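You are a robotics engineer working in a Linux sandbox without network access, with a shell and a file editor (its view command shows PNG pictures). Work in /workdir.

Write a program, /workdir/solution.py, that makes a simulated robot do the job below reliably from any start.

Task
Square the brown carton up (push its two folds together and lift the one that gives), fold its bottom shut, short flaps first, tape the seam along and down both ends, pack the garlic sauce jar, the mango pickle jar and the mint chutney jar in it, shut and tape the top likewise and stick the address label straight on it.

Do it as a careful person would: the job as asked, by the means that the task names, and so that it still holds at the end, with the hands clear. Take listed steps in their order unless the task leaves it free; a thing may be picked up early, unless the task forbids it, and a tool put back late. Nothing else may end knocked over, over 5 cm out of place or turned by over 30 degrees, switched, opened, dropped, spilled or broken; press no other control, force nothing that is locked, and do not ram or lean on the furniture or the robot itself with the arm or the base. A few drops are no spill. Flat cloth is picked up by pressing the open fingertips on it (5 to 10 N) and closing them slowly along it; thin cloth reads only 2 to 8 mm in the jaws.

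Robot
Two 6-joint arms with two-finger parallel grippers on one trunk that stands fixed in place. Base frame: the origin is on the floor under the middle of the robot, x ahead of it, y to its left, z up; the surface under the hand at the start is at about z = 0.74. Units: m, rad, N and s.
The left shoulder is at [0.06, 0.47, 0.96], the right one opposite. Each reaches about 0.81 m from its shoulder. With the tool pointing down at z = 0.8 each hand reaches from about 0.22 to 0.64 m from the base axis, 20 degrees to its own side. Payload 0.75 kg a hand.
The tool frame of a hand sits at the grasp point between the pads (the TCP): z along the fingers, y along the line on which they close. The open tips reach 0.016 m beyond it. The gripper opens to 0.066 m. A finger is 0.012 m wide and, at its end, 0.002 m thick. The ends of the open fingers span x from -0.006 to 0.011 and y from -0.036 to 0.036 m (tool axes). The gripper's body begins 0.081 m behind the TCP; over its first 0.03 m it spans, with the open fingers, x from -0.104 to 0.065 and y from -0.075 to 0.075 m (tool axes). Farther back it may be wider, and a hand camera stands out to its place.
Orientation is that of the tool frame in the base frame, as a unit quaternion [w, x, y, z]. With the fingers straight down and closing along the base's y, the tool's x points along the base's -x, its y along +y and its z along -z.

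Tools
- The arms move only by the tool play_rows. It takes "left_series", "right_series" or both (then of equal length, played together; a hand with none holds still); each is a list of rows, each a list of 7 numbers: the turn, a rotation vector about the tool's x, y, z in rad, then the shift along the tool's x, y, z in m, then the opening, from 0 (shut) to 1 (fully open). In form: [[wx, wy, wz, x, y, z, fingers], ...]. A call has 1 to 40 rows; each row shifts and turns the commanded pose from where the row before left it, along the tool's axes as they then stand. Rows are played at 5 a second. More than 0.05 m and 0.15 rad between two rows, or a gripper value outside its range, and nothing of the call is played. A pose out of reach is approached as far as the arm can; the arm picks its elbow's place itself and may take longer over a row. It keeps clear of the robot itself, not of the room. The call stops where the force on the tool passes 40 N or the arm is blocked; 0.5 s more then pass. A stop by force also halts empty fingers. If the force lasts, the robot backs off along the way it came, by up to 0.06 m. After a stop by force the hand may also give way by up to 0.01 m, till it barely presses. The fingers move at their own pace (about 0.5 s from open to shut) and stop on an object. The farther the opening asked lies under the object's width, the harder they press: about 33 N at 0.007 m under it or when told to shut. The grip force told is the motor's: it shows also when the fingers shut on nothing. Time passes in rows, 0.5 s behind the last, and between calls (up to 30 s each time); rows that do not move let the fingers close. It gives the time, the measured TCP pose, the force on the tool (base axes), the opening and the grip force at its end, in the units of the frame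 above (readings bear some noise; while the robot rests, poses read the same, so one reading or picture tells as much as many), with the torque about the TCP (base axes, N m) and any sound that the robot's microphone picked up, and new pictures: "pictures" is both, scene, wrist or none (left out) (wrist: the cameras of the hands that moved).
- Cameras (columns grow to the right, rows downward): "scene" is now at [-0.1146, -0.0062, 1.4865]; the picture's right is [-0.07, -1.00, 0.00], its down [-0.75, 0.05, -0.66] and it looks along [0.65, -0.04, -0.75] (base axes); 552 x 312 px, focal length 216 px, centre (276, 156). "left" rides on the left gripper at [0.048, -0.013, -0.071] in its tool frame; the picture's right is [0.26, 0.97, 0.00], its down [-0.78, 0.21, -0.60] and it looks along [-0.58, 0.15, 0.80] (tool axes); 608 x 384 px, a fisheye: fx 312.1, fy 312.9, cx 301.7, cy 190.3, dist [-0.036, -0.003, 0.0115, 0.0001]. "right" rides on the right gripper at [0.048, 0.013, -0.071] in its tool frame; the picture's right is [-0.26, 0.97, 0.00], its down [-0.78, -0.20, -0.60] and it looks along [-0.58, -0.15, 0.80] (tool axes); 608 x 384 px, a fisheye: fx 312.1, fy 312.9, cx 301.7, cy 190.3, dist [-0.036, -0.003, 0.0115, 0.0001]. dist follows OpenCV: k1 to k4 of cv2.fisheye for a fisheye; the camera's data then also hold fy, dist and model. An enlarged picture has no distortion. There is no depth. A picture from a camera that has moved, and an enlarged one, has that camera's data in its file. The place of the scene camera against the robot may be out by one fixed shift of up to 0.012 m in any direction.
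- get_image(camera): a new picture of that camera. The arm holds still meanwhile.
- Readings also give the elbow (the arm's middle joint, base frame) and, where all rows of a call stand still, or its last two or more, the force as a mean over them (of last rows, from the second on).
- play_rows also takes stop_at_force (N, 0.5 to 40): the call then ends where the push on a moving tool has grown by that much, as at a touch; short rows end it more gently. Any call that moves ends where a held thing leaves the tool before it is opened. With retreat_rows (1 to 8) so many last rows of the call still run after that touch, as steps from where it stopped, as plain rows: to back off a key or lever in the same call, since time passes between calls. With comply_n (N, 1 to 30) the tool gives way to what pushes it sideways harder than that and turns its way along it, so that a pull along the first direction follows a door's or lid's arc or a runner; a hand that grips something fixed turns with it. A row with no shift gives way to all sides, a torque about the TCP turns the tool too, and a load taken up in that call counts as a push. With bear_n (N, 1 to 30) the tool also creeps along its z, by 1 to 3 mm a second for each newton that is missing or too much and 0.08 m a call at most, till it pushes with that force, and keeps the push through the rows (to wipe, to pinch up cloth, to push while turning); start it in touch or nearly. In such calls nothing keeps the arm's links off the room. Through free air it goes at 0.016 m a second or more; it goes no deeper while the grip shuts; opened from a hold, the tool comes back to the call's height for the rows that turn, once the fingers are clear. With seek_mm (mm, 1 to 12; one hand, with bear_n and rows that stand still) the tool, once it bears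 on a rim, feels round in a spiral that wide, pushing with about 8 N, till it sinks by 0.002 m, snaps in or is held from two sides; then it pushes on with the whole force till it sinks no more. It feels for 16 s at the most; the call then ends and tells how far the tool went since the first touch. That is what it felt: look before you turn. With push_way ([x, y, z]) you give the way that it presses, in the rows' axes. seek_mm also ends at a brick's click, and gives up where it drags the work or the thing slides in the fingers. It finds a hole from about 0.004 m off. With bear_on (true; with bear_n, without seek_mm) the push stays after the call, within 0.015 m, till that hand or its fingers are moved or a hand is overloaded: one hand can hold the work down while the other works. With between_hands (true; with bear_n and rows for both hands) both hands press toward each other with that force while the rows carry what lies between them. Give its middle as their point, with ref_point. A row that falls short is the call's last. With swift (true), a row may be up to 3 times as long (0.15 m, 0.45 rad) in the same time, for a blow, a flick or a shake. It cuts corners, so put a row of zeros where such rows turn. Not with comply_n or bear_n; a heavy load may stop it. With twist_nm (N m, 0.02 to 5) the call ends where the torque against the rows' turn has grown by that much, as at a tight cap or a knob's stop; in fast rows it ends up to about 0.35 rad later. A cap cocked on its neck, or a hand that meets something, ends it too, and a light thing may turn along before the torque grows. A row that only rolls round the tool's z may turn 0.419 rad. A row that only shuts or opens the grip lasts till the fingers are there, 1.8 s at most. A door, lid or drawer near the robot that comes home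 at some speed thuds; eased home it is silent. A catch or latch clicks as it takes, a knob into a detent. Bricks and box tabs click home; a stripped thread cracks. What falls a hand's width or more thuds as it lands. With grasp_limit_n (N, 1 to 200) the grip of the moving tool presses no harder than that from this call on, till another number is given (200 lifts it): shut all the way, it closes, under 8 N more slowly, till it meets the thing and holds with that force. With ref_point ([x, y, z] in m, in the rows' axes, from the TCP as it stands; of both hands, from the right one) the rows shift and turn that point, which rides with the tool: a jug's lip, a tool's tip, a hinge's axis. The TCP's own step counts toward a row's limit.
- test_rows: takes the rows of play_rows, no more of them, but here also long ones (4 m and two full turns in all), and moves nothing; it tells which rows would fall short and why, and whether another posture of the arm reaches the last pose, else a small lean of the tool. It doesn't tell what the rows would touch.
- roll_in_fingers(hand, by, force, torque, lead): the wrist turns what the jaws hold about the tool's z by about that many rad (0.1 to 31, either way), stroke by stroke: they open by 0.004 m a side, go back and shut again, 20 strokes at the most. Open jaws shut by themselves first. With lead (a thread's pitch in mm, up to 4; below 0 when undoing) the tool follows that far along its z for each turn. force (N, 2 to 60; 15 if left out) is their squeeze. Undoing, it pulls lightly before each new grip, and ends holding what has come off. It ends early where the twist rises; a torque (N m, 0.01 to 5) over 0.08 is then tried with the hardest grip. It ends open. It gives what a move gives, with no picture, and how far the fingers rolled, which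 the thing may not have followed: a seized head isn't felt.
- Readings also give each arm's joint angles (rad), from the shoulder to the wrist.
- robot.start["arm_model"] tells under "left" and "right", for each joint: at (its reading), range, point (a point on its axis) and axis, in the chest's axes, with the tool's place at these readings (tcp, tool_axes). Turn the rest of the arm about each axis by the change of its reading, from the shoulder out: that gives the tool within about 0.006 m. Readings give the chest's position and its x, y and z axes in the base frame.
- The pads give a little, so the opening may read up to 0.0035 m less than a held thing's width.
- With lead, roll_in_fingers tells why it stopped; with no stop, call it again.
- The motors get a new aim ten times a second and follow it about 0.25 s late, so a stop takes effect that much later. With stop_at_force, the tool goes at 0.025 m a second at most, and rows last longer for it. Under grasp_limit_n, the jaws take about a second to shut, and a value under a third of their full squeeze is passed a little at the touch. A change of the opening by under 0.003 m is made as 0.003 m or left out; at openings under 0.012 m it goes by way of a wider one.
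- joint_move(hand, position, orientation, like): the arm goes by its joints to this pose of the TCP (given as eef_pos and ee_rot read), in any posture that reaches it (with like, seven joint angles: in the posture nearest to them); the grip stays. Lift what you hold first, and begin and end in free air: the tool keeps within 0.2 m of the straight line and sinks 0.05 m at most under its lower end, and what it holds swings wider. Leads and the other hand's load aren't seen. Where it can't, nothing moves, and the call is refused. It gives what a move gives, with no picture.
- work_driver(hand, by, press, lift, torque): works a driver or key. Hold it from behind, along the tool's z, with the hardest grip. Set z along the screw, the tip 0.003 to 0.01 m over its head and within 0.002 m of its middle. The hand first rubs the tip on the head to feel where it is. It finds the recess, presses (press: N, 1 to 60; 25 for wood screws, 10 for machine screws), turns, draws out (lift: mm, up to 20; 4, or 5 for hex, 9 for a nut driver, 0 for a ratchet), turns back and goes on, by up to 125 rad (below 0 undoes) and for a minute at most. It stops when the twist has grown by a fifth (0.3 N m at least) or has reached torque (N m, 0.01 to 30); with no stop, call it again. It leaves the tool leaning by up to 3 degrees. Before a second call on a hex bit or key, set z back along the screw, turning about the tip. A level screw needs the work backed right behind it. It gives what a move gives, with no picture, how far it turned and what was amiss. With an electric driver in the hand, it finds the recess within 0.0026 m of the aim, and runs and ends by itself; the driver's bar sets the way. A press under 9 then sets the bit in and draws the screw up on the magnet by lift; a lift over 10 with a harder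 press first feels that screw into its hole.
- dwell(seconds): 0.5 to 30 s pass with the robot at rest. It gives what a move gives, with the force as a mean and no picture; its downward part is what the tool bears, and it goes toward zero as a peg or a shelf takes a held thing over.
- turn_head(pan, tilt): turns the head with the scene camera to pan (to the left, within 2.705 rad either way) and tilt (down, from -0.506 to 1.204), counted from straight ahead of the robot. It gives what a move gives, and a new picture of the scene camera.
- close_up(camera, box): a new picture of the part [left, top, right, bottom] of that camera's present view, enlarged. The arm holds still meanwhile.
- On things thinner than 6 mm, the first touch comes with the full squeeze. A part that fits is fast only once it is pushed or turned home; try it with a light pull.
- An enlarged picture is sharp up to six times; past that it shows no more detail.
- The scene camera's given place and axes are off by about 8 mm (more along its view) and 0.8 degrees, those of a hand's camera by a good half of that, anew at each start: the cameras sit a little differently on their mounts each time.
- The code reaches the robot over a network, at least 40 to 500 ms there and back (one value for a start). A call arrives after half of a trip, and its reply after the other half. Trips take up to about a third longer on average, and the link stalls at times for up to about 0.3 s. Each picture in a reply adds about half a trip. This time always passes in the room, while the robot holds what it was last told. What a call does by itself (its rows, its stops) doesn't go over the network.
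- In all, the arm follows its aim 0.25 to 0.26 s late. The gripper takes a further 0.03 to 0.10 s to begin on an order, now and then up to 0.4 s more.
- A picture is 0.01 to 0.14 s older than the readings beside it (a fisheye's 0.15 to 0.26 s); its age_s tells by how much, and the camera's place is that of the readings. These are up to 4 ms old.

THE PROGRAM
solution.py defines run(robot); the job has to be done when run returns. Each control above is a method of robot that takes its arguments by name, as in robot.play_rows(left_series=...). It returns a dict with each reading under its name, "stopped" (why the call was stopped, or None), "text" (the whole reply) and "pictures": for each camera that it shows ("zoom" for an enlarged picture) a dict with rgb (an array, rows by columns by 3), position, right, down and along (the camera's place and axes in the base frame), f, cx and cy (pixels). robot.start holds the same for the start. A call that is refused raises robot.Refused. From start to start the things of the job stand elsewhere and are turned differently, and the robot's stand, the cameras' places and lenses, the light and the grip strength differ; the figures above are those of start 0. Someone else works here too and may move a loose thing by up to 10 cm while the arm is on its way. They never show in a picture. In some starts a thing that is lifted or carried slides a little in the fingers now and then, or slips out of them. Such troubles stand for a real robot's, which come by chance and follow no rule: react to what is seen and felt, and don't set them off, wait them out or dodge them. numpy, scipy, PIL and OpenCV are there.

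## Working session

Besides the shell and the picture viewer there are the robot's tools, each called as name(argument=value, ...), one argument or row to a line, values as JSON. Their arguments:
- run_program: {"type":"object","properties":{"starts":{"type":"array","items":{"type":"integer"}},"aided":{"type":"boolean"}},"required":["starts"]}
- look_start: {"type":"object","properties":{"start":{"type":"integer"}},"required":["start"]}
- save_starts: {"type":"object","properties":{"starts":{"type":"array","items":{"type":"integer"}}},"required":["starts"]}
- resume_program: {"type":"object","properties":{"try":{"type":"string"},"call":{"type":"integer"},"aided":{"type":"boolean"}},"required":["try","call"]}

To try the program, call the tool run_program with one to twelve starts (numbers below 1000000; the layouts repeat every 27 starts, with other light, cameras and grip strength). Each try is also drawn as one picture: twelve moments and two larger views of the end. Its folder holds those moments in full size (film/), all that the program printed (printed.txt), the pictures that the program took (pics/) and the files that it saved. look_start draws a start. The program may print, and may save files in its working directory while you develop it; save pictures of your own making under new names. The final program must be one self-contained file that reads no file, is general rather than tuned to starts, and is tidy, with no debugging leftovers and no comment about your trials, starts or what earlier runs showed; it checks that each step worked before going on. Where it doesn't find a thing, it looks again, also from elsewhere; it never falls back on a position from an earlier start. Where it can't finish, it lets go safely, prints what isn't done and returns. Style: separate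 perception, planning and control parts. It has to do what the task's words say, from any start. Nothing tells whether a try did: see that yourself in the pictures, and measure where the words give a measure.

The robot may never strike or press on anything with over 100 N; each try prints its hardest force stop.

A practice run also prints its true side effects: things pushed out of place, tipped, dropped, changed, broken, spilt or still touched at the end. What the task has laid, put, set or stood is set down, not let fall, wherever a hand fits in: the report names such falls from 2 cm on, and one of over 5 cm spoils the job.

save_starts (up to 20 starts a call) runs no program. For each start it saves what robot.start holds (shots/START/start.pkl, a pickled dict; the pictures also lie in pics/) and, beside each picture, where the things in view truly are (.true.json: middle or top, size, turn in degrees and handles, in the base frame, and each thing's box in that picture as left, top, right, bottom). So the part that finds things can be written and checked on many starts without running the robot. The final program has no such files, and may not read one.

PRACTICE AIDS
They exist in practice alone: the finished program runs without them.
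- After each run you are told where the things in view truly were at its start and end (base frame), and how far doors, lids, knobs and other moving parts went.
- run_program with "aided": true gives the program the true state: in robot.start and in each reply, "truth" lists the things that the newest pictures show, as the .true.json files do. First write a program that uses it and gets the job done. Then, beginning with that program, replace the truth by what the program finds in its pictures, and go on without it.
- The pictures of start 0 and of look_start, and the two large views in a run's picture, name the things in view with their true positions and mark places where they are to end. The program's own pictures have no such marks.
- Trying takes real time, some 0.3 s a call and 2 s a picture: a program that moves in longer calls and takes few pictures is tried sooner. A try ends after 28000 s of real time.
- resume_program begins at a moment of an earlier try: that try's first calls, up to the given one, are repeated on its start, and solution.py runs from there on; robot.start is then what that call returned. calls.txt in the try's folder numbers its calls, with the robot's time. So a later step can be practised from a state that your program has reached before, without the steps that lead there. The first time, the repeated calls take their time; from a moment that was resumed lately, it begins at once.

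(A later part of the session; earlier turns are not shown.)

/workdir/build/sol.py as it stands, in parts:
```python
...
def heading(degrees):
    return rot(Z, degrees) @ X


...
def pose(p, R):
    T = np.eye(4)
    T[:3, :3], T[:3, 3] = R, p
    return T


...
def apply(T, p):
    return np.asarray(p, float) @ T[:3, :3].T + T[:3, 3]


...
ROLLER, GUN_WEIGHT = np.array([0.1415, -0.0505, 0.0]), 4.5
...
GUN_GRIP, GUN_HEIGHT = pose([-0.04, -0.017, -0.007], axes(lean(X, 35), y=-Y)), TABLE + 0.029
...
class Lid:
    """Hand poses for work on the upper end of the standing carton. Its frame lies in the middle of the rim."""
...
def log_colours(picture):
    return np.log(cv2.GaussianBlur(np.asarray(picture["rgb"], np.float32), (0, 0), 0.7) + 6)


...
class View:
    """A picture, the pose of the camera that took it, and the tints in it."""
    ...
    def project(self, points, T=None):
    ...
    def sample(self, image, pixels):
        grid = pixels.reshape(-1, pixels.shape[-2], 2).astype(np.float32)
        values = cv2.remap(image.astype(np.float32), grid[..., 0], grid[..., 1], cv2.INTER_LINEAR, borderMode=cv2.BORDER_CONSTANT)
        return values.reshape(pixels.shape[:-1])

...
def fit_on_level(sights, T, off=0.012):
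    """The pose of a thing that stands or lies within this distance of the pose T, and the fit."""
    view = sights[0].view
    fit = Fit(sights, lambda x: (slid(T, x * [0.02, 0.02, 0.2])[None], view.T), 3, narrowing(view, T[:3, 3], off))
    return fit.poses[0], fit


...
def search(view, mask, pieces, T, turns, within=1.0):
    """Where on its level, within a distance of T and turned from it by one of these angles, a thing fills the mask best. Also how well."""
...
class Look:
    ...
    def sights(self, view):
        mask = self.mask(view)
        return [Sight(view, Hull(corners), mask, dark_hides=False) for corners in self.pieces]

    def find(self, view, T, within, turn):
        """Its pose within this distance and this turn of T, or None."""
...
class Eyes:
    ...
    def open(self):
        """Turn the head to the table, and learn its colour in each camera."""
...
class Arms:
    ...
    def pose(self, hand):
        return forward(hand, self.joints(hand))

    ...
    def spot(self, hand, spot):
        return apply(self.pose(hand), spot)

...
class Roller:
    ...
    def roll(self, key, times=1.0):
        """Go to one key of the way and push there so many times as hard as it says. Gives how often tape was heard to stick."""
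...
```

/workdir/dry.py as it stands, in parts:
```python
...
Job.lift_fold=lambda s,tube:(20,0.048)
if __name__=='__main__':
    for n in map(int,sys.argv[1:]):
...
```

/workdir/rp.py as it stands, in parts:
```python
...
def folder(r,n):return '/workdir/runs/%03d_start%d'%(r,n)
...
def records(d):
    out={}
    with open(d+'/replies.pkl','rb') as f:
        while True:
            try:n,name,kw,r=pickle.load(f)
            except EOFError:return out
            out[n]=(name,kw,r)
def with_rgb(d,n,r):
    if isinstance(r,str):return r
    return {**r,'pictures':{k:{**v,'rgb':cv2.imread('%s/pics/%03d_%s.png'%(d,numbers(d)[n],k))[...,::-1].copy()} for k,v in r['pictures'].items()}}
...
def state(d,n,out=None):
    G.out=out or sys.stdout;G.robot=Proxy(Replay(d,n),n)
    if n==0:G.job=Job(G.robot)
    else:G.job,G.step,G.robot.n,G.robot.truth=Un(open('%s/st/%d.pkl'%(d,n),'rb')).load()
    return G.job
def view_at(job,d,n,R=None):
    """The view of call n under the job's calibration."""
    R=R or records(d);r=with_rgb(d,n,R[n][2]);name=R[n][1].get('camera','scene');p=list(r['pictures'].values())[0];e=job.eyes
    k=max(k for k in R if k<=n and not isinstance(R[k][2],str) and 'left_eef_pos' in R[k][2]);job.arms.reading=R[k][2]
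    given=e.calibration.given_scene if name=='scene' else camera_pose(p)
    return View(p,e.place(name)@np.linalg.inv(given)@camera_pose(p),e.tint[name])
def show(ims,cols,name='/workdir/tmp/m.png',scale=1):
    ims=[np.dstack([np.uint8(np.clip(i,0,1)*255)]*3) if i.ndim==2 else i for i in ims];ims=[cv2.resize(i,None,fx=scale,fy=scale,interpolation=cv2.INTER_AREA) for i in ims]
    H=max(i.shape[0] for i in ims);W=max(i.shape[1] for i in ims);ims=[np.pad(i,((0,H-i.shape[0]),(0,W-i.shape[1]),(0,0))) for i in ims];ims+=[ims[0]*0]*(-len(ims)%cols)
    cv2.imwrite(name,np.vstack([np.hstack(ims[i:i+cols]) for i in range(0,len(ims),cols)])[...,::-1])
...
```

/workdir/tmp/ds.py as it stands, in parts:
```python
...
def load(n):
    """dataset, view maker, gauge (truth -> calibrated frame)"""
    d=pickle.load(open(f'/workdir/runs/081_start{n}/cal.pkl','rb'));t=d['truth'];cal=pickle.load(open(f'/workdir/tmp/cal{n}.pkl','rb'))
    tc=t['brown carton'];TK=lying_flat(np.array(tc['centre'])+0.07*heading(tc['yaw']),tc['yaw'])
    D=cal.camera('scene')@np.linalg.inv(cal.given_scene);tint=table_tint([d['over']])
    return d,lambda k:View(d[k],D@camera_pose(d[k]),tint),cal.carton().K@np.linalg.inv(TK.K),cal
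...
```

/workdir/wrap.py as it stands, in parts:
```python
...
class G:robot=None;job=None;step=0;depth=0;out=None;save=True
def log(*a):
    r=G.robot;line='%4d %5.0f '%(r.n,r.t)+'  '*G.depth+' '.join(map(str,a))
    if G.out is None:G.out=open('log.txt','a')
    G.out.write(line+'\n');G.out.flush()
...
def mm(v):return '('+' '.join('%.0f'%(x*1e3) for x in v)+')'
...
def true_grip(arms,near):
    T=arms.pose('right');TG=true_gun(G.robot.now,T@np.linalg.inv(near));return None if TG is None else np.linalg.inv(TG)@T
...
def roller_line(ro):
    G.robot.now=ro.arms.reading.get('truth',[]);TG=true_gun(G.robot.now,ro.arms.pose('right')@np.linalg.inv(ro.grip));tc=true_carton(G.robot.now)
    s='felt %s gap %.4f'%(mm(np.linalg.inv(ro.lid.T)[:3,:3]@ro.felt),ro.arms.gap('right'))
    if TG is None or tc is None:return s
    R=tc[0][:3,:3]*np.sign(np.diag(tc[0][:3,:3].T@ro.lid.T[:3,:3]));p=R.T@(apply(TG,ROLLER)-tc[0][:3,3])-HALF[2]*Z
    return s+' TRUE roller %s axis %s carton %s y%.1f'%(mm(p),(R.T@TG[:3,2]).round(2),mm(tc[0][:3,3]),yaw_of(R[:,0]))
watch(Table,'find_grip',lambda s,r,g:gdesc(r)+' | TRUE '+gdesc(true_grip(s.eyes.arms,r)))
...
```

```bash
cd /workdir; f(){ sed 's/  */ /g; s/axis [^]]*\]//; s/ lo\[[0-9, -]*\]//; s/z\[[^]]*\]//; s/TRUE roller/T/; s/ gap 0.0/ g/; s/carton //' | cut -c1-${W:-130}; }; awk '$1>=296 && $1<=358' runs/086_start217/log.txt | f; echo; awk '$1>=535 && $1<=569' runs/086_start223/log.txt | f; echo;  awk '$1>=305 && $1<=482' runs/086_start238/log.txt | f | awk 'NR<12 || NR%2==0'
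```

```text
 296 613 find_(377 -90 861) y-99.9 sq91 stands up[23, 82, 25, 86] | TRUE (377 -91 861) y-99.9  sq89 bb19 fb29 rb83 
 296 613 PRINT Trouble in folding the bottom shut: the flaps do not stay down
 296 613 > recover
 297 613 find_jar garlic sauce jar None (429 244 749) moved 0.3 | TRUE (437 245 782) y-115.0 tilt0 
 298 613 find_jar mango pickle jar None (396 172 749) moved 0.3 | TRUE (403 172 782) y-115.0 tilt0 
 299 613 find_jar mint chutney jar None (362 100 749) moved 0.1 | TRUE (369 100 782) y-115.0 tilt0 
 300 613 find_gun None (455 -516 769) y26.2 moved 0.0 | TRUE (459 -518 769) y26.0 tilt0 
 301 613 find_(377 -90 861) y-99.9 sq91 stands up[23, 84, 24, 86] | TRUE (377 -91 861) y-99.9  sq89 bb19 fb29 rb83 
 301 613 > bring FOLDING
 301 613 > hook_longs
 301 613 > start l::0.85 r::0.85
 307 629 follow l e(-0 1 3) F[ 2 -2 3] g66 r e(-2 -1 -1) F[1 0 6] g66| TRUE (377 -91 861) y-99.9 sq89 bb19 fb29 lb85 rb83 
 308 635 follow l e(-0 2 4) F[ 0 -2 -7] g66 r e(-1 1 0) F[11 7 -4] g66| TRUE (377 -92 861) y-106.2 sq89 bb20 fb30 lb85 rb83 
 309 637 follow l e(-2 1 3) F[ 0 -1 -7] g66 r e(-0 1 -1) F[ 1 2 -8] g66| TRUE (377 -92 861) y-106.2 sq89 bb20 fb30 lb85 rb83 
 311 642 find_(376 -92 861) y-106.0 sq91 stands up[23, 82, 28, 88] | TRUE (377 -92 861) y-106.1  sq89 bb20 fb30 rb83 
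 311 642 > fold_longs
 311 642 > start l:(1,35,15):0.97 r:(1,35,15):0.97
 316 654 follow l e(7 -6 6) F[-12 10 3] g0 r e(1 7 6) F[15 4 0] g0| TRUE (376 -94 861) y-109.5 sq90 bb39 fb49 lb87 rb86 
 317 656 follow l e(4 -1 11) F[ 2 -2 8] g0 r e(-2 2 8) F[ 2 1 10] g0| TRUE (376 -95 861) y-109.4 sq89 bb90 fb87 ft2 lb90 rb90 
 318 658 follow l e(0 -2 1) F[ 3 -5 -4] g0 r e(0 0 0) F[-1 2 -7] g0| TRUE (376 -95 861) y-109.4 sq90 bb43 fb42 ft1 lb86 rb86 
 320 662 find_(373 -94 861) y-109.6 sq90 stands up[45, 82, 43, 90] | TRUE (376 -95 861) y-109.4  sq90 bb43 fb42 rb86 
 320 662 == taping the bottom
 320 662 > bring TAPING
 320 662 place [(385 -135 861) y-43.0 sq90 stands up[45, 82, 43, 90] 0.7] 
 320 662 > carry (385 -135 861) y-43.0 sq90 stands up[45, 82, 43, 90]
 320 662 > start l:(8,-60,1,0.08):0.69
 324 674 grasp left g024 miss (-1 -2 2) 
 330 688 find_(382 -135 861) y-42.8 sq91 stands up[43, 86, 41, 90] | TRUE (389 -137 861) y-43.4  sq90 bb43 fb41 lb86 rb86 
 330 688 > take_gun
 330 688 > start r:-8:0.76
 333 697 find_gun right (455 -516 769) y26.8 moved 0.3 | TRUE (459 -518 769) y26.0 tilt0 
 335 699 find_gun right (455 -517 769) y26.8 moved 0.7 | TRUE (459 -518 769) y26.0 tilt0 
 337 701 grasp right tape gun g221 miss (2 0 -0) 
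 338 704 STOPPED stopped in row 6 (right hand): the held thing left the tool; the commanded pose is now the measured one
 339 705 PRINT Trouble in taping the bottom: the tape gun has slipped out of the right hand
 339 705 > recover
 339 705 > withdraw right
 343 714 find_jar garlic sauce jar None (429 244 749) moved 0.2 | TRUE (437 245 782) y-115.0 tilt0 
 344 714 find_jar mango pickle jar None (396 172 749) moved 0.7 | TRUE (403 172 782) y-115.0 tilt0 
 345 714 find_jar mint chutney jar None (362 100 749) moved 0.1 | TRUE (369 100 782) y-115.0 tilt0 
 346 714 find_gun None (452 -537 769) y20.7 moved 18.7 | TRUE (456 -539 769) y20.0 tilt0 
 347 714 find_(382 -135 861) y-42.8 sq91 stands up[42, 88, 41, 90] | TRUE (389 -137 861) y-43.4  sq90 bb43 fb41 lb86 rb86 
 347 714 > bring TAPING
 347 714 > take_gun
 347 714 > start r:-4:0.50
 349 722 find_gun right (451 -540 769) y20.7 moved 2.7 | TRUE (456 -539 769) y20.0 tilt0 
 352 725 find_gun right (452 -538 769) y21.3 moved 2.0 | TRUE (456 -539 769) y20.0 tilt0 
 354 728 grasp right tape gun g221 miss (2 2 -0) 
 355 729 > lay_strip
 355 729 > start r:None:1.00
 358 738 GRIP TROUBLE the tape gun is not to be seen in the hand
 358 738 GRIP OVERRIDDEN (-45 -20 -3) beta 38.2 roller-in-hand (149 29 113)

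 539 1186 grasp left g024 miss (-0 -0 -2) 
 545 1200 find_(378 -138 792) y-45.1 sq91 stands up[43, 87, 41, 86] | TRUE (386 -140 791) y-45.8  sq90 bb90 bt42 ft43 lt86 rt86 
 545 1200 > take_gun
 545 1200 > start r:0:0.84
 547 1210 find_gun right (417 -362 769) y7.0 moved 1.8 | TRUE (426 -364 769) y6.0 tilt0 
 549 1212 find_gun right (417 -362 769) y7.2 moved 0.5 | TRUE (426 -364 769) y6.0 tilt0 
 551 1215 grasp right tape gun g219 miss (2 0 2) 
 552 1218 STOPPED stopped in row 6 (right hand): the held thing left the tool; the commanded pose is now the measured one
 553 1219 PRINT Trouble in taping the top: the tape gun has slipped out of the right hand
 553 1219 > recover
 553 1219 > withdraw right
 557 1229 find_gun None (396 -374 769) y-13.8 moved 26.5 | TRUE (402 -377 769) y-15.0 tilt0 
 558 1229 find_(378 -138 792) y-45.1 sq91 stands up[46, 87, 40, 86] | TRUE (386 -140 791) y-45.8  sq90 bb90 bt42 ft43 lt86 rt86 
 558 1229 > bring TAPING
 558 1229 > take_gun
 558 1229 > start r:0:0.83
 560 1238 find_gun right (394 -375 769) y-13.9 moved 2.0 | TRUE (402 -377 769) y-15.0 tilt0 
 562 1240 find_gun right (394 -375 769) y-13.6 moved 0.5 | TRUE (402 -377 769) y-15.0 tilt0 
 564 1243 grasp right tape gun g219 miss (3 0 1) 
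 565 1245 > lay_strip
 565 1245 > start r:None:0.63
 569 1251 GRIP TROUBLE the tape gun is not to be seen in the hand
 569 1251 GRIP OVERRIDDEN (-42 -23 -1) beta 42.0 roller-in-hand (138 27 122)

 305 689 grasp right tape gun g232 miss (3 0 1) 
 306 691 > lay_strip
 306 691 > start r:None:1.00
 310 703 GRIP TROUBLE the tape gun is not to be seen in the hand
 310 703 GRIP OVERRIDDEN (-40 -19 -12) beta 49.3 roller-in-hand (128 31 129)
 311 708 > start l:(-0.06,0,0,50,-1):0.75
 318 728 roll (121 -52) x1 rips 0 felt (0 0 0) g220 T (120 -7 -52)  (383 -135 861) y-43.2 
 319 729 roll (121 -43) x1 rips 0 felt (0 0 0) g220 T (120 -8 -46)  (383 -135 861) y-43.3 
 321 731 roll (121 -34) x1 rips 1 felt (-3 0 0) g220 T (121 -9 -37)  (383 -135 861) y-43.3 
 322 732 roll (121 -25) x1 rips 0 felt (-3 0 0) g220 T (120 -7 -29)  (382 -135 861) y-43.3 
 323 734 roll (121 -16) x1 rips 0 felt (-3 0 0) g220 T (122 -8 -21)  (382 -135 861) y-43.2 
 324 735 roll (121 -7) x1 rips 1 felt (-3 0 0) g220 T (121 -9 -12)  (382 -135 861) y-43.2 
 327 738 roll (121 -25) x1.3 rips 0 felt (-6 -0 0) g226 T (120 -7 -29)  (382 -135 861) y-43.2 
 330 742 roll (121 -43) x1.3 rips 0 felt (-8 -0 0) g226 T (121 -8 -51)  (382 -135 861) y-43.2 
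 332 744 roll (121 -43) x1.3 rips 0 felt (-8 -0 0) g229 T (120 -9 -52)  (382 -135 861) y-43.0 
 336 749 roll (121 -25) x1.3 rips 0 felt (-15 -0 0) g232 T (122 -9 -38)  (382 -135 861) y-43.0 
 338 752 roll (121 -7) x1.3 rips 0 felt (-15 -0 0) g235 T (120 -8 -21)  (382 -135 861) y-42.9 
 342 761 roll (80 14) x1 rips 1 felt (-15 -0 3) g220 T (66 -14 15)  (382 -135 861) y-42.9 
 344 764 roll (60 14) x1.4 rips 0 felt (-15 -0 3) g220 T (47 -15 15)  (382 -135 861) y-42.9 
 346 767 roll (40 14) x1.4 rips 0 felt (-15 -0 3) g220 T (26 -15 14)  (382 -135 861) y-42.9 
 350 780 roll (20 14) x1.4 rips 0 felt (-15 -0 3) g220 T (5 -15 14)  (382 -135 861) y-43.0 
 352 783 roll (0 14) x1.4 rips 0 felt (-15 -0 3) g220 T (-16 -15 14)  (382 -135 861) y-43.0 
 353 785 roll (-20 14) x1 rips 0 felt (-15 -0 3) g220 T (-34 -15 14)  (382 -135 861) y-42.9 
 355 788 roll (-40 14) x1 rips 0 felt (-15 -0 3) g220 T (-52 -17 14)  (382 -135 861) y-43.0 
 357 791 roll (-60 14) x1 rips 0 felt (-15 -0 3) g220 T (-73 -15 14)  (382 -135 861) y-43.0 
 360 794 roll (-80 14) x1 rips 0 felt (-15 -0 1) g220 T (-94 -15 13)  (383 -134 861) y-43.0 
 364 800 roll (-100 14) x1 rips 0 felt (-15 -0 -17) g220 T (-120 -18 -5)  (386 -135 861) y-42.9 
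 365 801 > start l:(0.03,0.05,-50,60,1):0.70
 375 821 roll (-130 -10) x1 rips 0 felt (-2 0 -17) g220 T (-132 -13 -24)  (386 -135 861) y-43.0 
 377 823 roll (-121 -27) x1 rips 0 felt (-2 0 -17) g220 T (-121 -15 -44)  (386 -135 861) y-43.0 
 379 826 roll (-121 -47) x1 rips 0 felt (-2 0 -17) g220 T (-122 -15 -60)  (386 -135 861) y-43.0 
 383 830 roll (-121 -27) x1.3 rips 0 felt (8 -0 -17) g232 T (-121 -13 -52)  (386 -136 861) y-42.9 
 385 833 roll (-130 -10) x1.3 rips 0 felt (8 -0 -17) g232 T (-132 -14 -39)  (386 -136 861) y-42.9 
 387 836 roll (-130 -10) x1.3 rips 0 felt (8 -0 -17) g235 T (-132 -12 -38)  (386 -136 861) y-42.9 
 389 838 roll (-121 -27) x1.3 rips 0 felt (8 -0 -17) g235 T (-122 -14 -56)  (386 -136 861) y-42.9 
 391 841 roll (-121 -47) x1.3 rips 0 felt (8 -0 -17) g235 T (-121 -13 -71)  (386 -136 861) y-42.9 
 394 851 > lay_gun (429 -452 769)
 404 877 find_(384 -136 861) y-42.7 sq92 stands up[85, 85, 79, 86] | TRUE (386 -136 861) y-42.9  sq90 bb90 fb90 lb90 rb90 
 405 877 > bring TAPING
 405 877 > start r:0:0.82
 411 891 find_gun right (437 -445 769) y10.9 moved 0.6 | TRUE (438 -449 769) y9.0 tilt0 
 414 897 > lay_strip
 418 908 GRIP TROUBLE the tape gun is not to be seen in the hand
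 419 914 > start l:(-0.06,0,0,40,-1):0.80
 426 933 roll (121 -43) x1 rips 1 felt (-3 0 0) g220 T (121 -8 -52)  (386 -135 862) y-42.8 
 428 935 roll (121 -25) x1 rips 1 felt (-3 0 0) g220 T (121 -11 -34)  (385 -135 863) y-42.8 
 430 938 roll (121 -7) x1 rips 0 felt (-3 0 0) g220 T (121 -7 -16)  (385 -134 863) y-42.8 
 433 941 roll (121 -25) x1.3 rips 0 felt (-6 0 0) g223 T (120 -9 -32)  (385 -134 863) y-42.8 
 435 944 roll (121 -43) x1.3 rips 0 felt (-6 0 0) g223 T (121 -9 -50)  (385 -134 863) y-42.8 
 437 946 roll (121 -43) x1.3 rips 0 felt (-6 0 0) g223 T (120 -9 -54)  (385 -134 863) y-42.7 
 440 950 roll (121 -25) x1.3 rips 1 felt (-9 0 0) g226 T (121 -8 -37)  (385 -134 863) y-42.8 
 443 954 roll (121 -7) x1.3 rips 0 felt (-11 0 0) g229 T (122 -8 -23)  (385 -134 863) y-42.9 
 446 962 roll (80 14) x1 rips 1 felt (-11 0 0) g220 T (75 -7 12)  (385 -133 862) y-42.8 
 448 965 roll (40 14) x1 rips 1 felt (-11 0 0) g220 T (36 -8 12)  (385 -133 862) y-42.9 
 452 979 roll (0 14) x1 rips 1 felt (-11 0 0) g220 T (-6 -7 13)  (385 -133 862) y-42.7 
 454 983 roll (-40 14) x1 rips 1 felt (-11 0 0) g220 T (-46 -8 13)  (385 -133 862) y-42.7 
 456 987 roll (-80 14) x1 rips 1 felt (-11 0 0) g220 T (-89 -8 14)  (385 -133 861) y-42.7 
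 459 991 > start l:(0.03,0.05,-50,60,1):0.70
 470 1013 roll (-130 -10) x1 rips 0 felt (3 -0 -18) g220 T (-128 -5 -24)  (390 -137 862) y-42.5 
 472 1016 roll (-121 -27) x1 rips 1 felt (3 -0 -18) g220 T (-121 -6 -44)  (390 -137 862) y-42.5 
 474 1018 roll (-121 -47) x1 rips 0 felt (3 -0 -18) g220 T (-121 -6 -60)  (390 -138 862) y-42.4 
 478 1023 roll (-121 -27) x1.3 rips 0 felt (13 -0 -18) g235 T (-122 -5 -55)  (390 -138 862) y-42.4 
 480 1026 roll (-130 -10) x1.3 rips 0 felt (13 -0 -18) g235 T (-132 -4 -41)  (390 -138 862) y-42.3 
 481 1027 > recover
```

```bash
cd /workdir; ls runs/086_start217 | head -20; cat runs/086_start217/printed.txt | tail -8; sed -n 150,200p wrap.py; cat > tmp/r22.py <<'E'
import sys;sys.path.insert(0,'/workdir')
from rp import *
for st in (228,238,218,220,223,225,219):
    d=folder(86,st);R=records(d);L=open(d+'/log.txt').read().split('\n')
    i0=[i for i,l in enumerate(L) if 'GRIP OVERR' in l][0];n0=int(L[i0].split()[0])
    job=state(d,max(k for k in map(lambda f:int(f[:-4]),os.listdir(d+'/st')) if k<=n0));lid=Lid(job.table.carton);Ti=np.linalg.inv(lid.T)
    def at(n):
        job.arms.reading=R[max(k for k in R if k<=n and 'left_eef_pos' in R[k][2])][2];G.robot.now=R[n][2].get('truth') or job.arms.reading.get('truth',[])
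    at(n0);tg=true_grip(job.arms,GUN_GRIP);spot=apply(np.linalg.inv(tg),ROLLER);print('##',st,mm(spot),'F',job.arms.reading['right_grasp_force'])
    c=0;row=[]
    for l in L[i0:]:
        if 'lay_strip (' in l:break
        m=re.search(r'roll \((-?\d+) (-?\d+)\) x1 rips (\d) felt (\(.*?\)).*TRUE roller (\(.*?\))',l)
        if m and (int(m[1]),int(m[2])) in ((121,-52),(121,-34),(121,-7),(100,14),(0,14),(-100,14),(-121,-9),(-121,-47)):
            at(int(l.split()[0]));print('  key',m[1],m[2],'felt',m[4],'read(true grip)',mm(apply(Ti,job.arms.spot('right',spot))),'true',m[5])
E
python3 tmp/r22.py
```

```text
calls.txt
film
film.png
log.txt
pics
printed.txt
replies.pkl
solution.py
st
08:42:49 [161] Trouble in folding the bottom shut: a pose was out of reach
[296] Trouble in folding the bottom shut: the flaps do not stay down
[339] Trouble in taping the bottom: the tape gun has slipped out of the right hand
[501] Trouble in packing the jars: the mango pickle jar is not to be seen
[700] Trouble in folding the top shut: the carton is not to be seen as it should be
steps 0:143 1:226 2:662 3:863 4:911 5:1155 cpu 107 09:18:31
            if cfg.get('first'):exec(cfg['first'],{**globals(),'job':G.job})
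        else:G.job=Job(G.robot)
        G.job.run()
    except Stop:
        log('stop')
        if G.order==G.until:G.step=G.until;save()
    except Exception:log('CRASH',traceback.format_exc());print('CRASH',traceback.format_exc()[-400:])
    print('steps',*G.times,'cpu %.0f'%time.process_time(),time.strftime('%H:%M:%S'))

def step_log(cls,name,line):
    """log a line after each call of an Arms method"""
    watch(cls,name,lambda s,r,*a,**k:line(s))
def lidline(arms):
    Ti=np.linalg.inv(Lid(G.job.table.carton).T);G.robot.now=arms.reading.get('truth',[])
    return ' '.join('%s e%s F%s g%.0f'%(h[0],mm(Ti[:3,:3]@arms.miss(h)),np.round(arms.reading[h+'_wrist_force']).astype(int),arms.gap(h)*1e3) for h in HANDS)+re.sub(r'z\[.*?\]','',truth_line())
def true_gun(truth,near):
    """The gun's true pose, from its truth record and a pose near it."""
    t=[t for t in truth if t['name']=='red tape gun']
    if not t:return None
    t=t[0];box=CORNERS*np.array(t['size'])/2
    from scipy.optimize import least_squares
    def at(x):return pose(x[:3],near[:3,:3]@rot_exp(x[3:]))
    def res(x):
        T=at(x);z=apply(T,box)[:,2]
        return np.r_[(x[:3]-t['centre'])/3e-4,(apply(T,[-0.0935,-0.0172,0])-t['handles'][0])/3e-4,(np.array([z.min(),z.max()])-t['foot_top_z'])/3e-4,(np.degrees(np.arccos(T[2,2]))-t['tilt'])/.3,((yaw_of(T[:3,0])-t['yaw']+180)%360-180)*np.hypot(*T[:2,0])/.3]
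    s=least_squares(res,np.r_[t['centre'],0,0,0]);return at(s.x)
## 228 (135 33 120) F 28.9
  key 121 -52 felt (0 0 0) read(true grip) (120 0 -49) true (121 1 -56)
  key 121 -34 felt (0 0 0) read(true grip) (120 -2 -33) true (120 1 -41)
  key 121 -7 felt (-3 0 0) read(true grip) (117 -2 -7) true (121 1 -16)
  key 100 14 felt (-6 0 5) read(true grip) (93 -2 19) true (97 -4 15)
  key 0 14 felt (-6 0 5) read(true grip) (-8 0 19) true (-3 -2 14)
  key -100 14 felt (-6 0 5) read(true grip) (-109 1 18) true (-103 -3 13)
  key -121 -9 felt (-6 0 5) read(true grip) (-125 0 -2) true (-120 -4 -6)
  key -121 -47 felt (-6 0 5) read(true grip) (-124 3 -37) true (-121 -2 -42)
## 238 (128 31 129) F 23.9
  key 121 -52 felt (0 0 0) read(true grip) (119 -7 -55) true (120 -7 -52)
  key 121 -34 felt (-3 0 0) read(true grip) (119 -8 -37) true (121 -9 -37)
  key 121 -7 felt (-3 0 0) read(true grip) (117 -9 -11) true (121 -9 -12)
  key 100 14 felt (-15 -0 3) read(true grip) (87 -9 14) true (85 -12 15)
  key 0 14 felt (-15 -0 3) read(true grip) (-14 -10 14) true (-15 -15 14)
  key -100 14 felt (-15 -0 -17) read(true grip) (-118 -8 -5) true (-120 -18 -5)
  key -121 -9 felt (-2 0 -17) read(true grip) (-118 -8 -21) true (-120 -15 -21)
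  key -121 -47 felt (-2 0 -17) read(true grip) (-116 -7 -58) true (-122 -15 -60)
## 218 (151 31 103) F 32.8
  key 121 -52 felt (-4 0 0) read(true grip) (119 6 -49) true (121 -4 -54)
  key 121 -34 felt (-4 0 0) read(true grip) (118 4 -36) true (122 -6 -41)
  key 121 -7 felt (-6 0 0) read(true grip) (116 4 -7) true (121 -4 -13)
  key 100 14 felt (-6 0 0) read(true grip) (96 4 14) true (97 -7 15)
  key 0 14 felt (-6 0 0) read(true grip) (-6 2 14) true (-3 -7 14)
  key -100 14 felt (-6 0 0) read(true grip) (-107 4 14) true (-102 -5 13)
  key -121 -9 felt (-2 -0 0) read(true grip) (-122 5 -5) true (-121 -4 -9)
  key -121 -47 felt (-2 -0 0) read(true grip) (-121 6 -39) true (-121 -5 -44)
## 220 (127 34 131) F 27.2
  key 121 -52 felt (0 0 0) read(true grip) (119 -1 -52) true (122 -2 -53)
  key 121 -34 felt (0 0 0) read(true grip) (119 -4 -36) true (120 -4 -35)
  key 121 -7 felt (0 0 0) read(true grip) (118 -2 -9) true (121 -4 -10)
  key 100 14 felt (-3 0 3) read(true grip) (95 0 14) true (94 -6 15)
  key 0 14 felt (-3 0 3) read(true grip) (-5 -3 14) true (-5 -8 14)
  key -100 14 felt (-3 0 -15) read(true grip) (-112 -4 -3) true (-121 -13 -5)
  key -121 -9 felt (6 0 -15) read(true grip) (-110 -1 -22) true (-121 -11 -24)
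  key -121 -47 felt (9 -0 -15) read(true grip) (-106 -1 -58) true (-121 -10 -63)
## 223 (155 28 108) F 32.6
  key 121 -52 felt (-4 0 0) read(true grip) (119 5 -56) true (120 -2 -53)
  key 121 -34 felt (-4 0 0) read(true grip) (118 3 -41) true (121 -4 -39)
  key 121 -7 felt (-4 0 0) read(true grip) (118 3 -14) true (119 -3 -11)
  key 100 14 felt (-4 0 0) read(true grip) (101 6 10) true (100 -1 15)
  key 0 14 felt (-4 0 0) read(true grip) (3 4 12) true (-1 -3 14)
  key -100 14 felt (-4 0 0) read(true grip) (-98 4 15) true (-100 -4 14)
  key -121 -9 felt (-4 0 0) read(true grip) (-117 5 -5) true (-122 -3 -10)
  key -121 -47 felt (-4 0 0) read(true grip) (-117 6 -38) true (-121 -4 -44)
## 225 (152 35 99) F 32.6
  key 121 -52 felt (-3 0 0) read(true grip) (117 -13 -50) true (120 -5 -55)
  key 121 -34 felt (-3 0 0) read(true grip) (116 -14 -35) true (120 -6 -42)
  key 121 -7 felt (-3 0 0) read(true grip) (114 -13 -7) true (120 -3 -15)
  key 100 14 felt (-5 0 0) read(true grip) (92 -8 15) true (98 -2 15)
  key 0 14 felt (-5 0 0) read(true grip) (-4 -11 15) true (3 -8 14)
  key -100 14 felt (-5 0 0) read(true grip) (-107 -11 12) true (-101 -7 13)
  key -121 -9 felt (-5 0 0) read(true grip) (-127 -13 -9) true (-121 -11 -7)
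  key -121 -47 felt (-5 0 0) read(true grip) (-126 -13 -43) true (-122 -10 -42)
## 219 (145 34 102) F 24.1
  key 121 -52 felt (0 0 0) read(true grip) (117 -6 -51) true (120 -5 -56)
  key 121 -34 felt (-5 -0 0) read(true grip) (114 -7 -35) true (122 -5 -46)
  key 121 -7 felt (-8 0 0) read(true grip) (109 -7 -9) true (120 -4 -22)
  key 100 14 felt (-18 -0 6) read(true grip) (81 -6 19) true (85 1 15)
  key 0 14 felt (-18 -0 6) read(true grip) (-14 -7 18) true (-11 3 15)
  key -100 14 felt (-18 -0 -14) read(true grip) (-122 -7 -1) true (-122 1 -4)
  key -121 -9 felt (-4 -0 -14) read(true grip) (-123 -4 -20) true (-122 5 -21)
  key -121 -47 felt (-1 -0 -14) read(true grip) (-121 -2 -55) true (-122 4 -59)
```

```bash
cd /workdir; f(){ sed 's/  */ /g; s/axis [^]]*\]//; s/ lo\[[0-9, -]*\]//; s/z\[[^]]*\]//; s/ gap 0.0/ g/; s/ tilt0//; s/sauce jar\|pickle jar\|chutney jar//' | grep -v "> start\|> bring" | cut -c1-${W:-140}; }; awk '$1>=425 && $1<=520' runs/086_start217/log.txt | f; echo; awk '$1>=470 && $1<=590' runs/086_start219/log.txt | f; echo;  awk '$1>=340 && $1<=400' runs/086_start220/log.txt | f
```

```text
 430 887 find_carton (429 -140 814) y-72.9 sq91 lies up[90, 90, 90, 90] | TRUE (436 -142 813) y-73.3  sq89 fb90 
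 430 887 place [(410 -180 792) y-75.0 sq91 lies up[90, 90, 90, 90] 0.6204] 
 430 887 > carry (410 -180 792) y-75.0 sq91 lies up[90, 90, 90, 90]
 435 899 grasp right carton g024 miss (1 -0 -1) 
 441 911 find_carton (415 -181 792) y-76.2 sq90 stands up[1, 1, 0, 0] | TRUE (419 -182 792) y-76.6  sq89 bb90 rb90 
 441 911 == packing the jars
 441 911 > take_jar left mint  20
 447 919 find_jar mint  left (362 100 749) moved 0.6 | TRUE (369 100 782) y-115.0 
 450 922 find_jar mint  left (364 101 749) moved 2.4 | TRUE (369 100 782) y-115.0 
 452 925 grasp left mint  g396 miss (-1 -1 0) 
 453 927 > stand_jar left (305 0 740) 20
 463 938 jar_stands True mint  (305 0 740) | TRUE (311 -4 773) y-99.0 
 465 943 > take_jar right mint  16
 469 952 find_jar mint  right (306 -4 740) moved 4.2 | TRUE (311 -4 773) y-99.0 
 474 958 find_jar mint  right (304 -4 740) moved 2.2 | TRUE (311 -4 773) y-99.0 
 476 961 grasp right mint  g396 miss (0 1 1) 
 487 981 jar_stands True mint  (382 -189 744) | TRUE (386 -190 777) y108.0 
 490 989 find_carton (414 -181 792) y-76.2 sq90 stands up[1, 1, 0, 0] | TRUE (419 -182 792) y-76.6  sq89 bb90 rb90 
 490 989 > take_jar left mango  20
 495 996 find_jar mango  left (396 172 749) moved 0.3 | TRUE (403 172 782) y-115.0 
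 501 997 PRINT Trouble in packing the jars: the mango  is not to be seen
 501 997 > recover
 501 997 > withdraw left
 505 1004 find_jar garlic  None (429 244 749) moved 0.3 | TRUE (437 245 782) y-115.0 
 506 1004 find_jar mango  None (396 172 749) moved 0.1 | TRUE (403 172 782) y-115.0 
 507 1004 find_gun None (460 -535 769) y17.7 moved 3.5 | TRUE (464 -537 769) y17.0 
 508 1004 find_carton (415 -181 792) y-76.3 sq90 stands up[2, 1, 0, 0] | TRUE (419 -182 792) y-76.6  sq89 bb90 rb90 
 508 1004 > take_jar left mango  20
 513 1012 find_jar mango  left (396 172 749) moved 0.2 | TRUE (403 172 782) y-115.0 
 517 1014 find_jar mango  left (396 172 749) moved 0.0 | TRUE (403 172 782) y-115.0 
 519 1018 grasp left mango  g396 miss (0 -0 -1) 
 520 1019 > stand_jar left (305 0 740) 20

 473 885 find_jar mango  left (325 337 749) moved 0.1 | TRUE (325 336 782) y-81.0 
 477 886 find_jar mango  left (325 338 749) moved 0.4 | TRUE (325 336 782) y-81.0 
 479 890 grasp left mango  g418 miss (0 -2 -1) 
 480 892 > stand_jar left (265 0 740) 20
 490 906 jar_stands False mango  (265 0 740) | TRUE (264 0 773) y-125.0 
 492 911 > take_jar right mango  20
 497 922 find_jar mango  right (265 2 740) moved 2.2 | TRUE (264 0 773) y-125.0 
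 502 928 settle right FAILED miss (-1 -0 -4) 
 504 928 find_jar mango  right (267 2 740) moved 1.4 | TRUE (264 0 773) y-125.0 
 506 932 grasp right mango  g395 miss (0 1 2) 
 519 954 jar_stands True mango  (455 -216 747) | TRUE (455 -216 780) y21.0 
 522 959 find_carton (410 -176 792) y-74.6 sq90 stands up[2, 2, 1, 0] | TRUE (404 -179 792) y-74.9  sq90 bb90 rb90 
 522 959 > take_jar left garlic  20
 525 963 find_jar garlic  left (310 417 749) moved 2.2 | TRUE (313 415 782) y-81.0 
 527 965 find_jar garlic  left (310 416 749) moved 0.5 | TRUE (313 415 782) y-81.0 
 529 968 grasp left garlic  g418 miss (1 -1 -2) 
 530 970 > stand_jar left (265 0 740) 20
 538 983 jar_stands False garlic  (265 0 740) | TRUE (262 -6 773) y146.0 
 540 988 > take_jar right garlic  24
 545 998 find_jar garlic  right (262 -4 740) moved 4.4 | TRUE (262 -6 773) y146.0 
 549 1004 find_jar garlic  right (265 -4 740) moved 2.8 | TRUE (262 -6 773) y146.0 
 555 1014 find_jar garlic  right (267 -3 740) moved 1.5 | TRUE (262 -6 773) y146.0 
 565 1021 PRINT Trouble in packing the jars: the garlic  is not to be seen
 565 1021 > recover
 565 1021 > withdraw right
 569 1029 find_jar garlic  None (265 -4 740) moved 1.4 | TRUE (262 -6 773) y146.0 
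 570 1029 find_gun None (463 -387 769) y-11.4 moved 2.7 | TRUE (456 -391 769) y-12.0 
 571 1029 find_carton (410 -176 792) y-74.6 sq90 stands up[2, 2, 1, 0] | TRUE (404 -179 792) y-74.9  sq90 bb90 rb90 
 571 1029 > take_jar right garlic  24
 579 1038 find_jar garlic  right (266 -3 740) moved 0.7 | TRUE (262 -6 773) y146.0 
 588 1045 PRINT Trouble in packing the jars: the garlic  is not to be seen
 588 1045 > recover
 588 1045 > withdraw right

 345 782 find_carton (412 -181 792) y-75.5 sq91 stands up[1, 0, -1, 0] | TRUE (414 -182 792) y-75.9  sq90 bb90 rb90 
 345 782 == packing the jars
 345 782 > take_jar right garlic  16
 348 790 find_jar garlic  right (328 72 749) moved 5.0 | TRUE (330 68 782) y88.0 
 352 795 find_jar garlic  right (327 71 749) moved 1.2 | TRUE (330 68 782) y88.0 
 354 799 grasp right garlic  g439 miss (1 1 -0) 
 363 820 jar_stands False garlic  (379 -189 744) | TRUE (384 -192 776) y-138.0 
 364 823 PRINT Trouble in packing the jars: the garlic  is in the carton, but is not seen to stand
 364 823 > recover
 364 823 > withdraw right
 368 832 find_jar mango  None (328 147 749) moved 0.1 | TRUE (332 148 782) y88.0 
 370 832 find_jar mint  None (330 227 749) moved 0.0 | TRUE (335 228 782) y88.0 
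 371 832 find_gun None (415 -435 769) y-5.2 moved 1.5 | TRUE (416 -437 769) y-6.0 
 372 832 find_carton (412 -181 792) y-75.5 sq91 stands up[2, 1, -1, 0] | TRUE (413 -181 792) y-75.8  sq90 bb90 rb90 
 372 832 > take_jar left mango  20
 376 841 find_jar mango  left (327 147 749) moved 0.3 | TRUE (332 148 782) y88.0 
 382 843 PRINT Trouble in packing the jars: the mango  is not to be seen
 382 843 > recover
 382 843 > withdraw left
 386 853 find_jar mango  None (328 147 749) moved 0.4 | TRUE (332 148 782) y88.0 
 387 853 find_jar mint  None (330 227 749) moved 0.1 | TRUE (335 228 782) y88.0 
 388 853 find_gun None (415 -435 769) y-5.1 moved 0.2 | TRUE (416 -437 769) y-6.0 
 389 853 find_carton (412 -181 792) y-75.4 sq91 stands up[1, 1, -1, 0] | TRUE (413 -181 792) y-75.8  sq90 bb90 rb90 
 389 853 > take_jar left mango  20
 393 861 find_jar mango  left (327 147 749) moved 0.4 | TRUE (332 148 782) y88.0 
 399 864 PRINT Trouble in packing the jars: the mango  is not to be seen
 399 864 > recover
 399 864 > withdraw left
```

```bash
cd /workdir; cat > tmp/r23.py <<'E'
import sys;sys.path.insert(0,'/workdir')
from rp import *
ims=[]
def last_img(d,n):
    R=records(d);return max(k for k in R if k<=n and R[k][0]=='get_image' and R[k][1]['camera']==hand)
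for st,n,hand,name,foot in ((217,498,'left','mango pickle jar',(396,172,749)),(220,379,'left','mango pickle jar',(327,147,749)),(219,562,'right','garlic sauce jar',(267,-3,740)),(219,538,'left','garlic sauce jar',(265,0,740)),(220,363,'right','garlic sauce jar',(379,-189,744)),(219,490,'left','mango pickle jar',(265,0,740))):
    d=folder(86,st);k=last_img(d,n);job=state(d,max(j for j in map(lambda f:int(f[:-4]),os.listdir(d+'/st')) if j<=k));v=view_at(job,d,k)
    look=JAR_LOOKS[name];T=pose(np.array(foot)/1e3,np.eye(3));m=look.mask(v)
    U,score=search(v,m,look.pieces,T,[0],0.05);U2,fit=fit_on_level(look.sights(v),U)
    px=v.project(T[:3,3]+JAR_HEIGHT*Z).astype(int);print(st,k,'score %.2f share %.2f'%(score,fit.share),mm(U2[:3,3]),'tint',v.tint[px[1]-4:px[1]+5,px[0]-4:px[0]+5].mean((0,1)).round(2),v.rgb[px[1],px[0]],LIDS[name])
    im=v.rgb.copy();cv2.polylines(im,[cv2.convexHull(np.int32(v.project(apply(T,look.pieces[0])).round()))],True,(0,255,255),1);ims+=[im,m]
show(ims,4,scale=0.6)
E
python3 tmp/r23.py
```

```text
217 497 score 0.31 share 0.36 (395 174 749) tint [ 0.98 -0.01] [174  65  56] (1.39, 0.11)
220 378 score 0.56 share 0.45 (328 149 749) tint [1.15 0.04] [206  67  54] (1.39, 0.11)
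219 561 score 0.31 share 0.54 (264 -4 740) tint [0.28 0.41] [222 186 116] (0.37, 0.96)
219 538 score 0.19 share 0.28 (264 -5 740) tint [0.11 0.2 ] [255 255 191] (0.37, 0.96)
220 363 score 0.24 share 0.12 (370 -235 744) tint [0.08 0.04] [211 215 183] (0.37, 0.96)
219 490 score 0.07 share 0.05 (272 1 740) tint [ 0.48 -0.07] [253 172 169] (1.39, 0.11)
```

View /workdir/tmp/m.png

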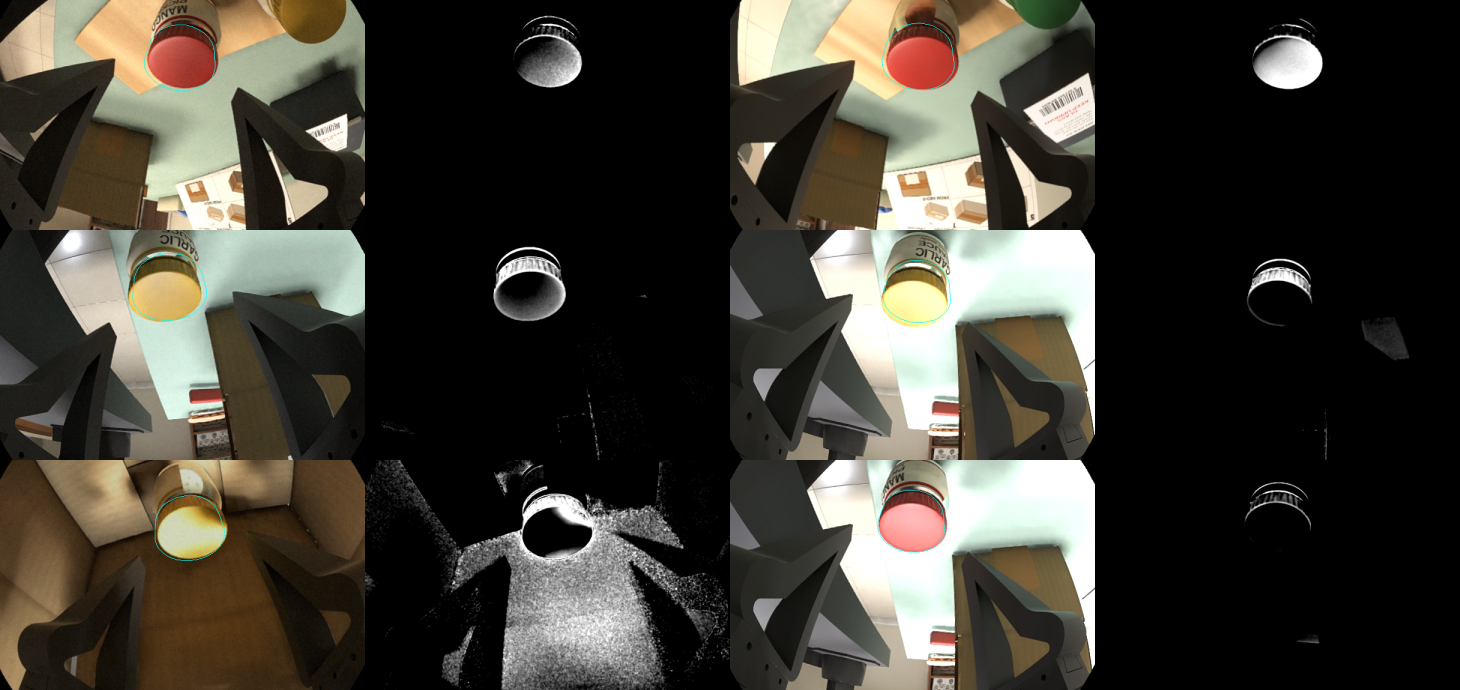

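```bash
cd /workdir; cat > tmp/r24.py <<'E'
import sys;sys.path.insert(0,'/workdir')
from rp import *
import pickle
data=[]
for r in (85,86):
  for d in sorted(glob.glob('/workdir/runs/%03d_start*'%r)):
    R=records(d);L=open(d+'/log.txt').read().split('\n')
    ns=[int(l.split()[0]) for l in L if '== packing' in l]
    if not ns:continue
    end=[int(l.split()[0]) for l in L if '== folding the top' in l]+[max(R)]
    job=None
    for k in R:
        if ns[0]<k<=end[0] and R[k][0]=='get_image' and R[k][1]['camera']!='scene':
            job=job or state(d,max(j for j in map(lambda f:int(f[:-4]),os.listdir(d+'/st')) if j<=k))
            v=view_at(job,d,k);h=R[k][1]['camera'];tcp=job.arms.pose(h)[:3,3]
            tr=[t for t in R[k][2].get('truth',[]) if t['name'] in LIDS]
            if not tr:continue
            t=min(tr,key=lambda t:np.linalg.norm((np.array(t['centre'])-tcp)[:2]))
            if np.linalg.norm((np.array(t['centre'])-tcp)[:2])>0.05 or t['tilt']>15:continue
            foot=np.array(t['centre'])-0.033*Z
            p=with_rgb(d,k,R[k][2])['pictures'][h]
            data.append((d[-12:],k,t['name'],foot,p,v.T,job.eyes.tint[h],tcp[2]-foot[2]))
print(len(data));pickle.dump(data,open('/workdir/tmp/lids.pkl','wb'))
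E
python3 tmp/r24.py
cat > tmp/r25.py <<'E'
import sys;sys.path.insert(0,'/workdir')
from rp import *
data=pickle.load(open('/workdir/tmp/lids.pkl','rb'))
def find_lid(view, foot, within=0.02, radius=0.0195, S=0.06):
    log = log_colours({"rgb": view.rgb})
    t = np.linspace(0, 2 * np.pi, 40, endpoint=False)
    rim = np.column_stack([np.cos(t), np.sin(t), 0 * t])
    for reach, step in ((within, 0.0015), (0.0015, 0.0003)):
        grid = np.arange(-reach, reach + step / 2, step)
        feet = foot + np.array([[x, y, 0] for x in grid for y in grid])
        inner, outer = (view.project(feet[:, None] + JAR_HEIGHT * Z + (radius + d) * rim) for d in (-0.0012, 0.0012))
        inner, outer = (np.dstack([view.sample(log[..., c], p) for c in range(3)]) for p in (inner, outer))
        jump = np.linalg.norm(inner - outer, axis=2)
        mid = np.median(inner,axis=1,keepdims=True)
        score = (np.tanh(jump / S) - np.tanh(np.linalg.norm(inner-np.roll(inner,1,axis=1),axis=2)/S/2)).mean(axis=1)
        foot = feet[score.argmax()]
    return foot, score.max()
if __name__=='__main__':
  for radius,S in ((0.019,0.15),(0.0195,0.15),(0.02,0.15),(0.0195,0.3),(0.02,0.3)):
    pos=[];neg=[];E=[]
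    for d,k,name,foot,p,T,tint,h in data:
        v=View(p,T,tint);f,s=find_lid(v,foot,radius=radius,S=S);pos.append(s);E.append(f-foot)
        U=JAR_LOOKS[name].find(v,pose(foot,np.eye(3)),0.03,0);E[-1]=np.r_[f-foot,(f-U[:3,3])[:2] if U is not None else [np.nan]*2]
        if k%3==0:
          for a in (0,120,240):
            g,s=find_lid(v,f+0.04*heading(a),radius=radius,S=S);neg.append(s)
    E=np.array(E)*1e3;pos=np.array(pos);print(radius,S,'pos',np.percentile(pos,[0,2,10,50]).round(2),'neg',np.percentile(neg,[50,90,98,100]).round(2),'err',np.percentile(np.hypot(E[:,0],E[:,1]),[50,90,100]).round(1),'vs colour',np.nanpercentile(np.hypot(E[:,3],E[:,4]),[50,90,100]).round(1),'colour fails',np.isnan(E[:,3]).sum())
E
time python3 tmp/r25.py
```

```text
146
0.019 0.15 pos [0.33 0.55 0.61 0.76] neg [0.33 0.41 0.45 0.52] err [ 4.5  9.5 20.9] vs colour [0.8 1.4 1.8] colour fails 65
0.0195 0.15 pos [0.33 0.57 0.62 0.77] neg [0.33 0.41 0.44 0.46] err [ 4.7  9.2 20.4] vs colour [0.8 1.4 1.9] colour fails 65
0.02 0.15 pos [0.31 0.57 0.62 0.75] neg [0.32 0.4  0.44 0.47] err [ 4.3  9.4 20. ] vs colour [0.8 1.4 2.3] colour fails 65
0.0195 0.3 pos [0.35 0.62 0.71 0.84] neg [0.29 0.4  0.45 0.49] err [ 4.6  9.2 11.6] vs colour [0.7 1.1 1.7] colour fails 65
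0.02 0.3 pos [0.33 0.62 0.73 0.83] neg [0.28 0.39 0.44 0.47] err [ 4.2  9.2 11.6] vs colour [0.7 1.2 2.1] colour fails 65
real	0m48.943s
user	0m48.465s
sys	0m0.391s
```

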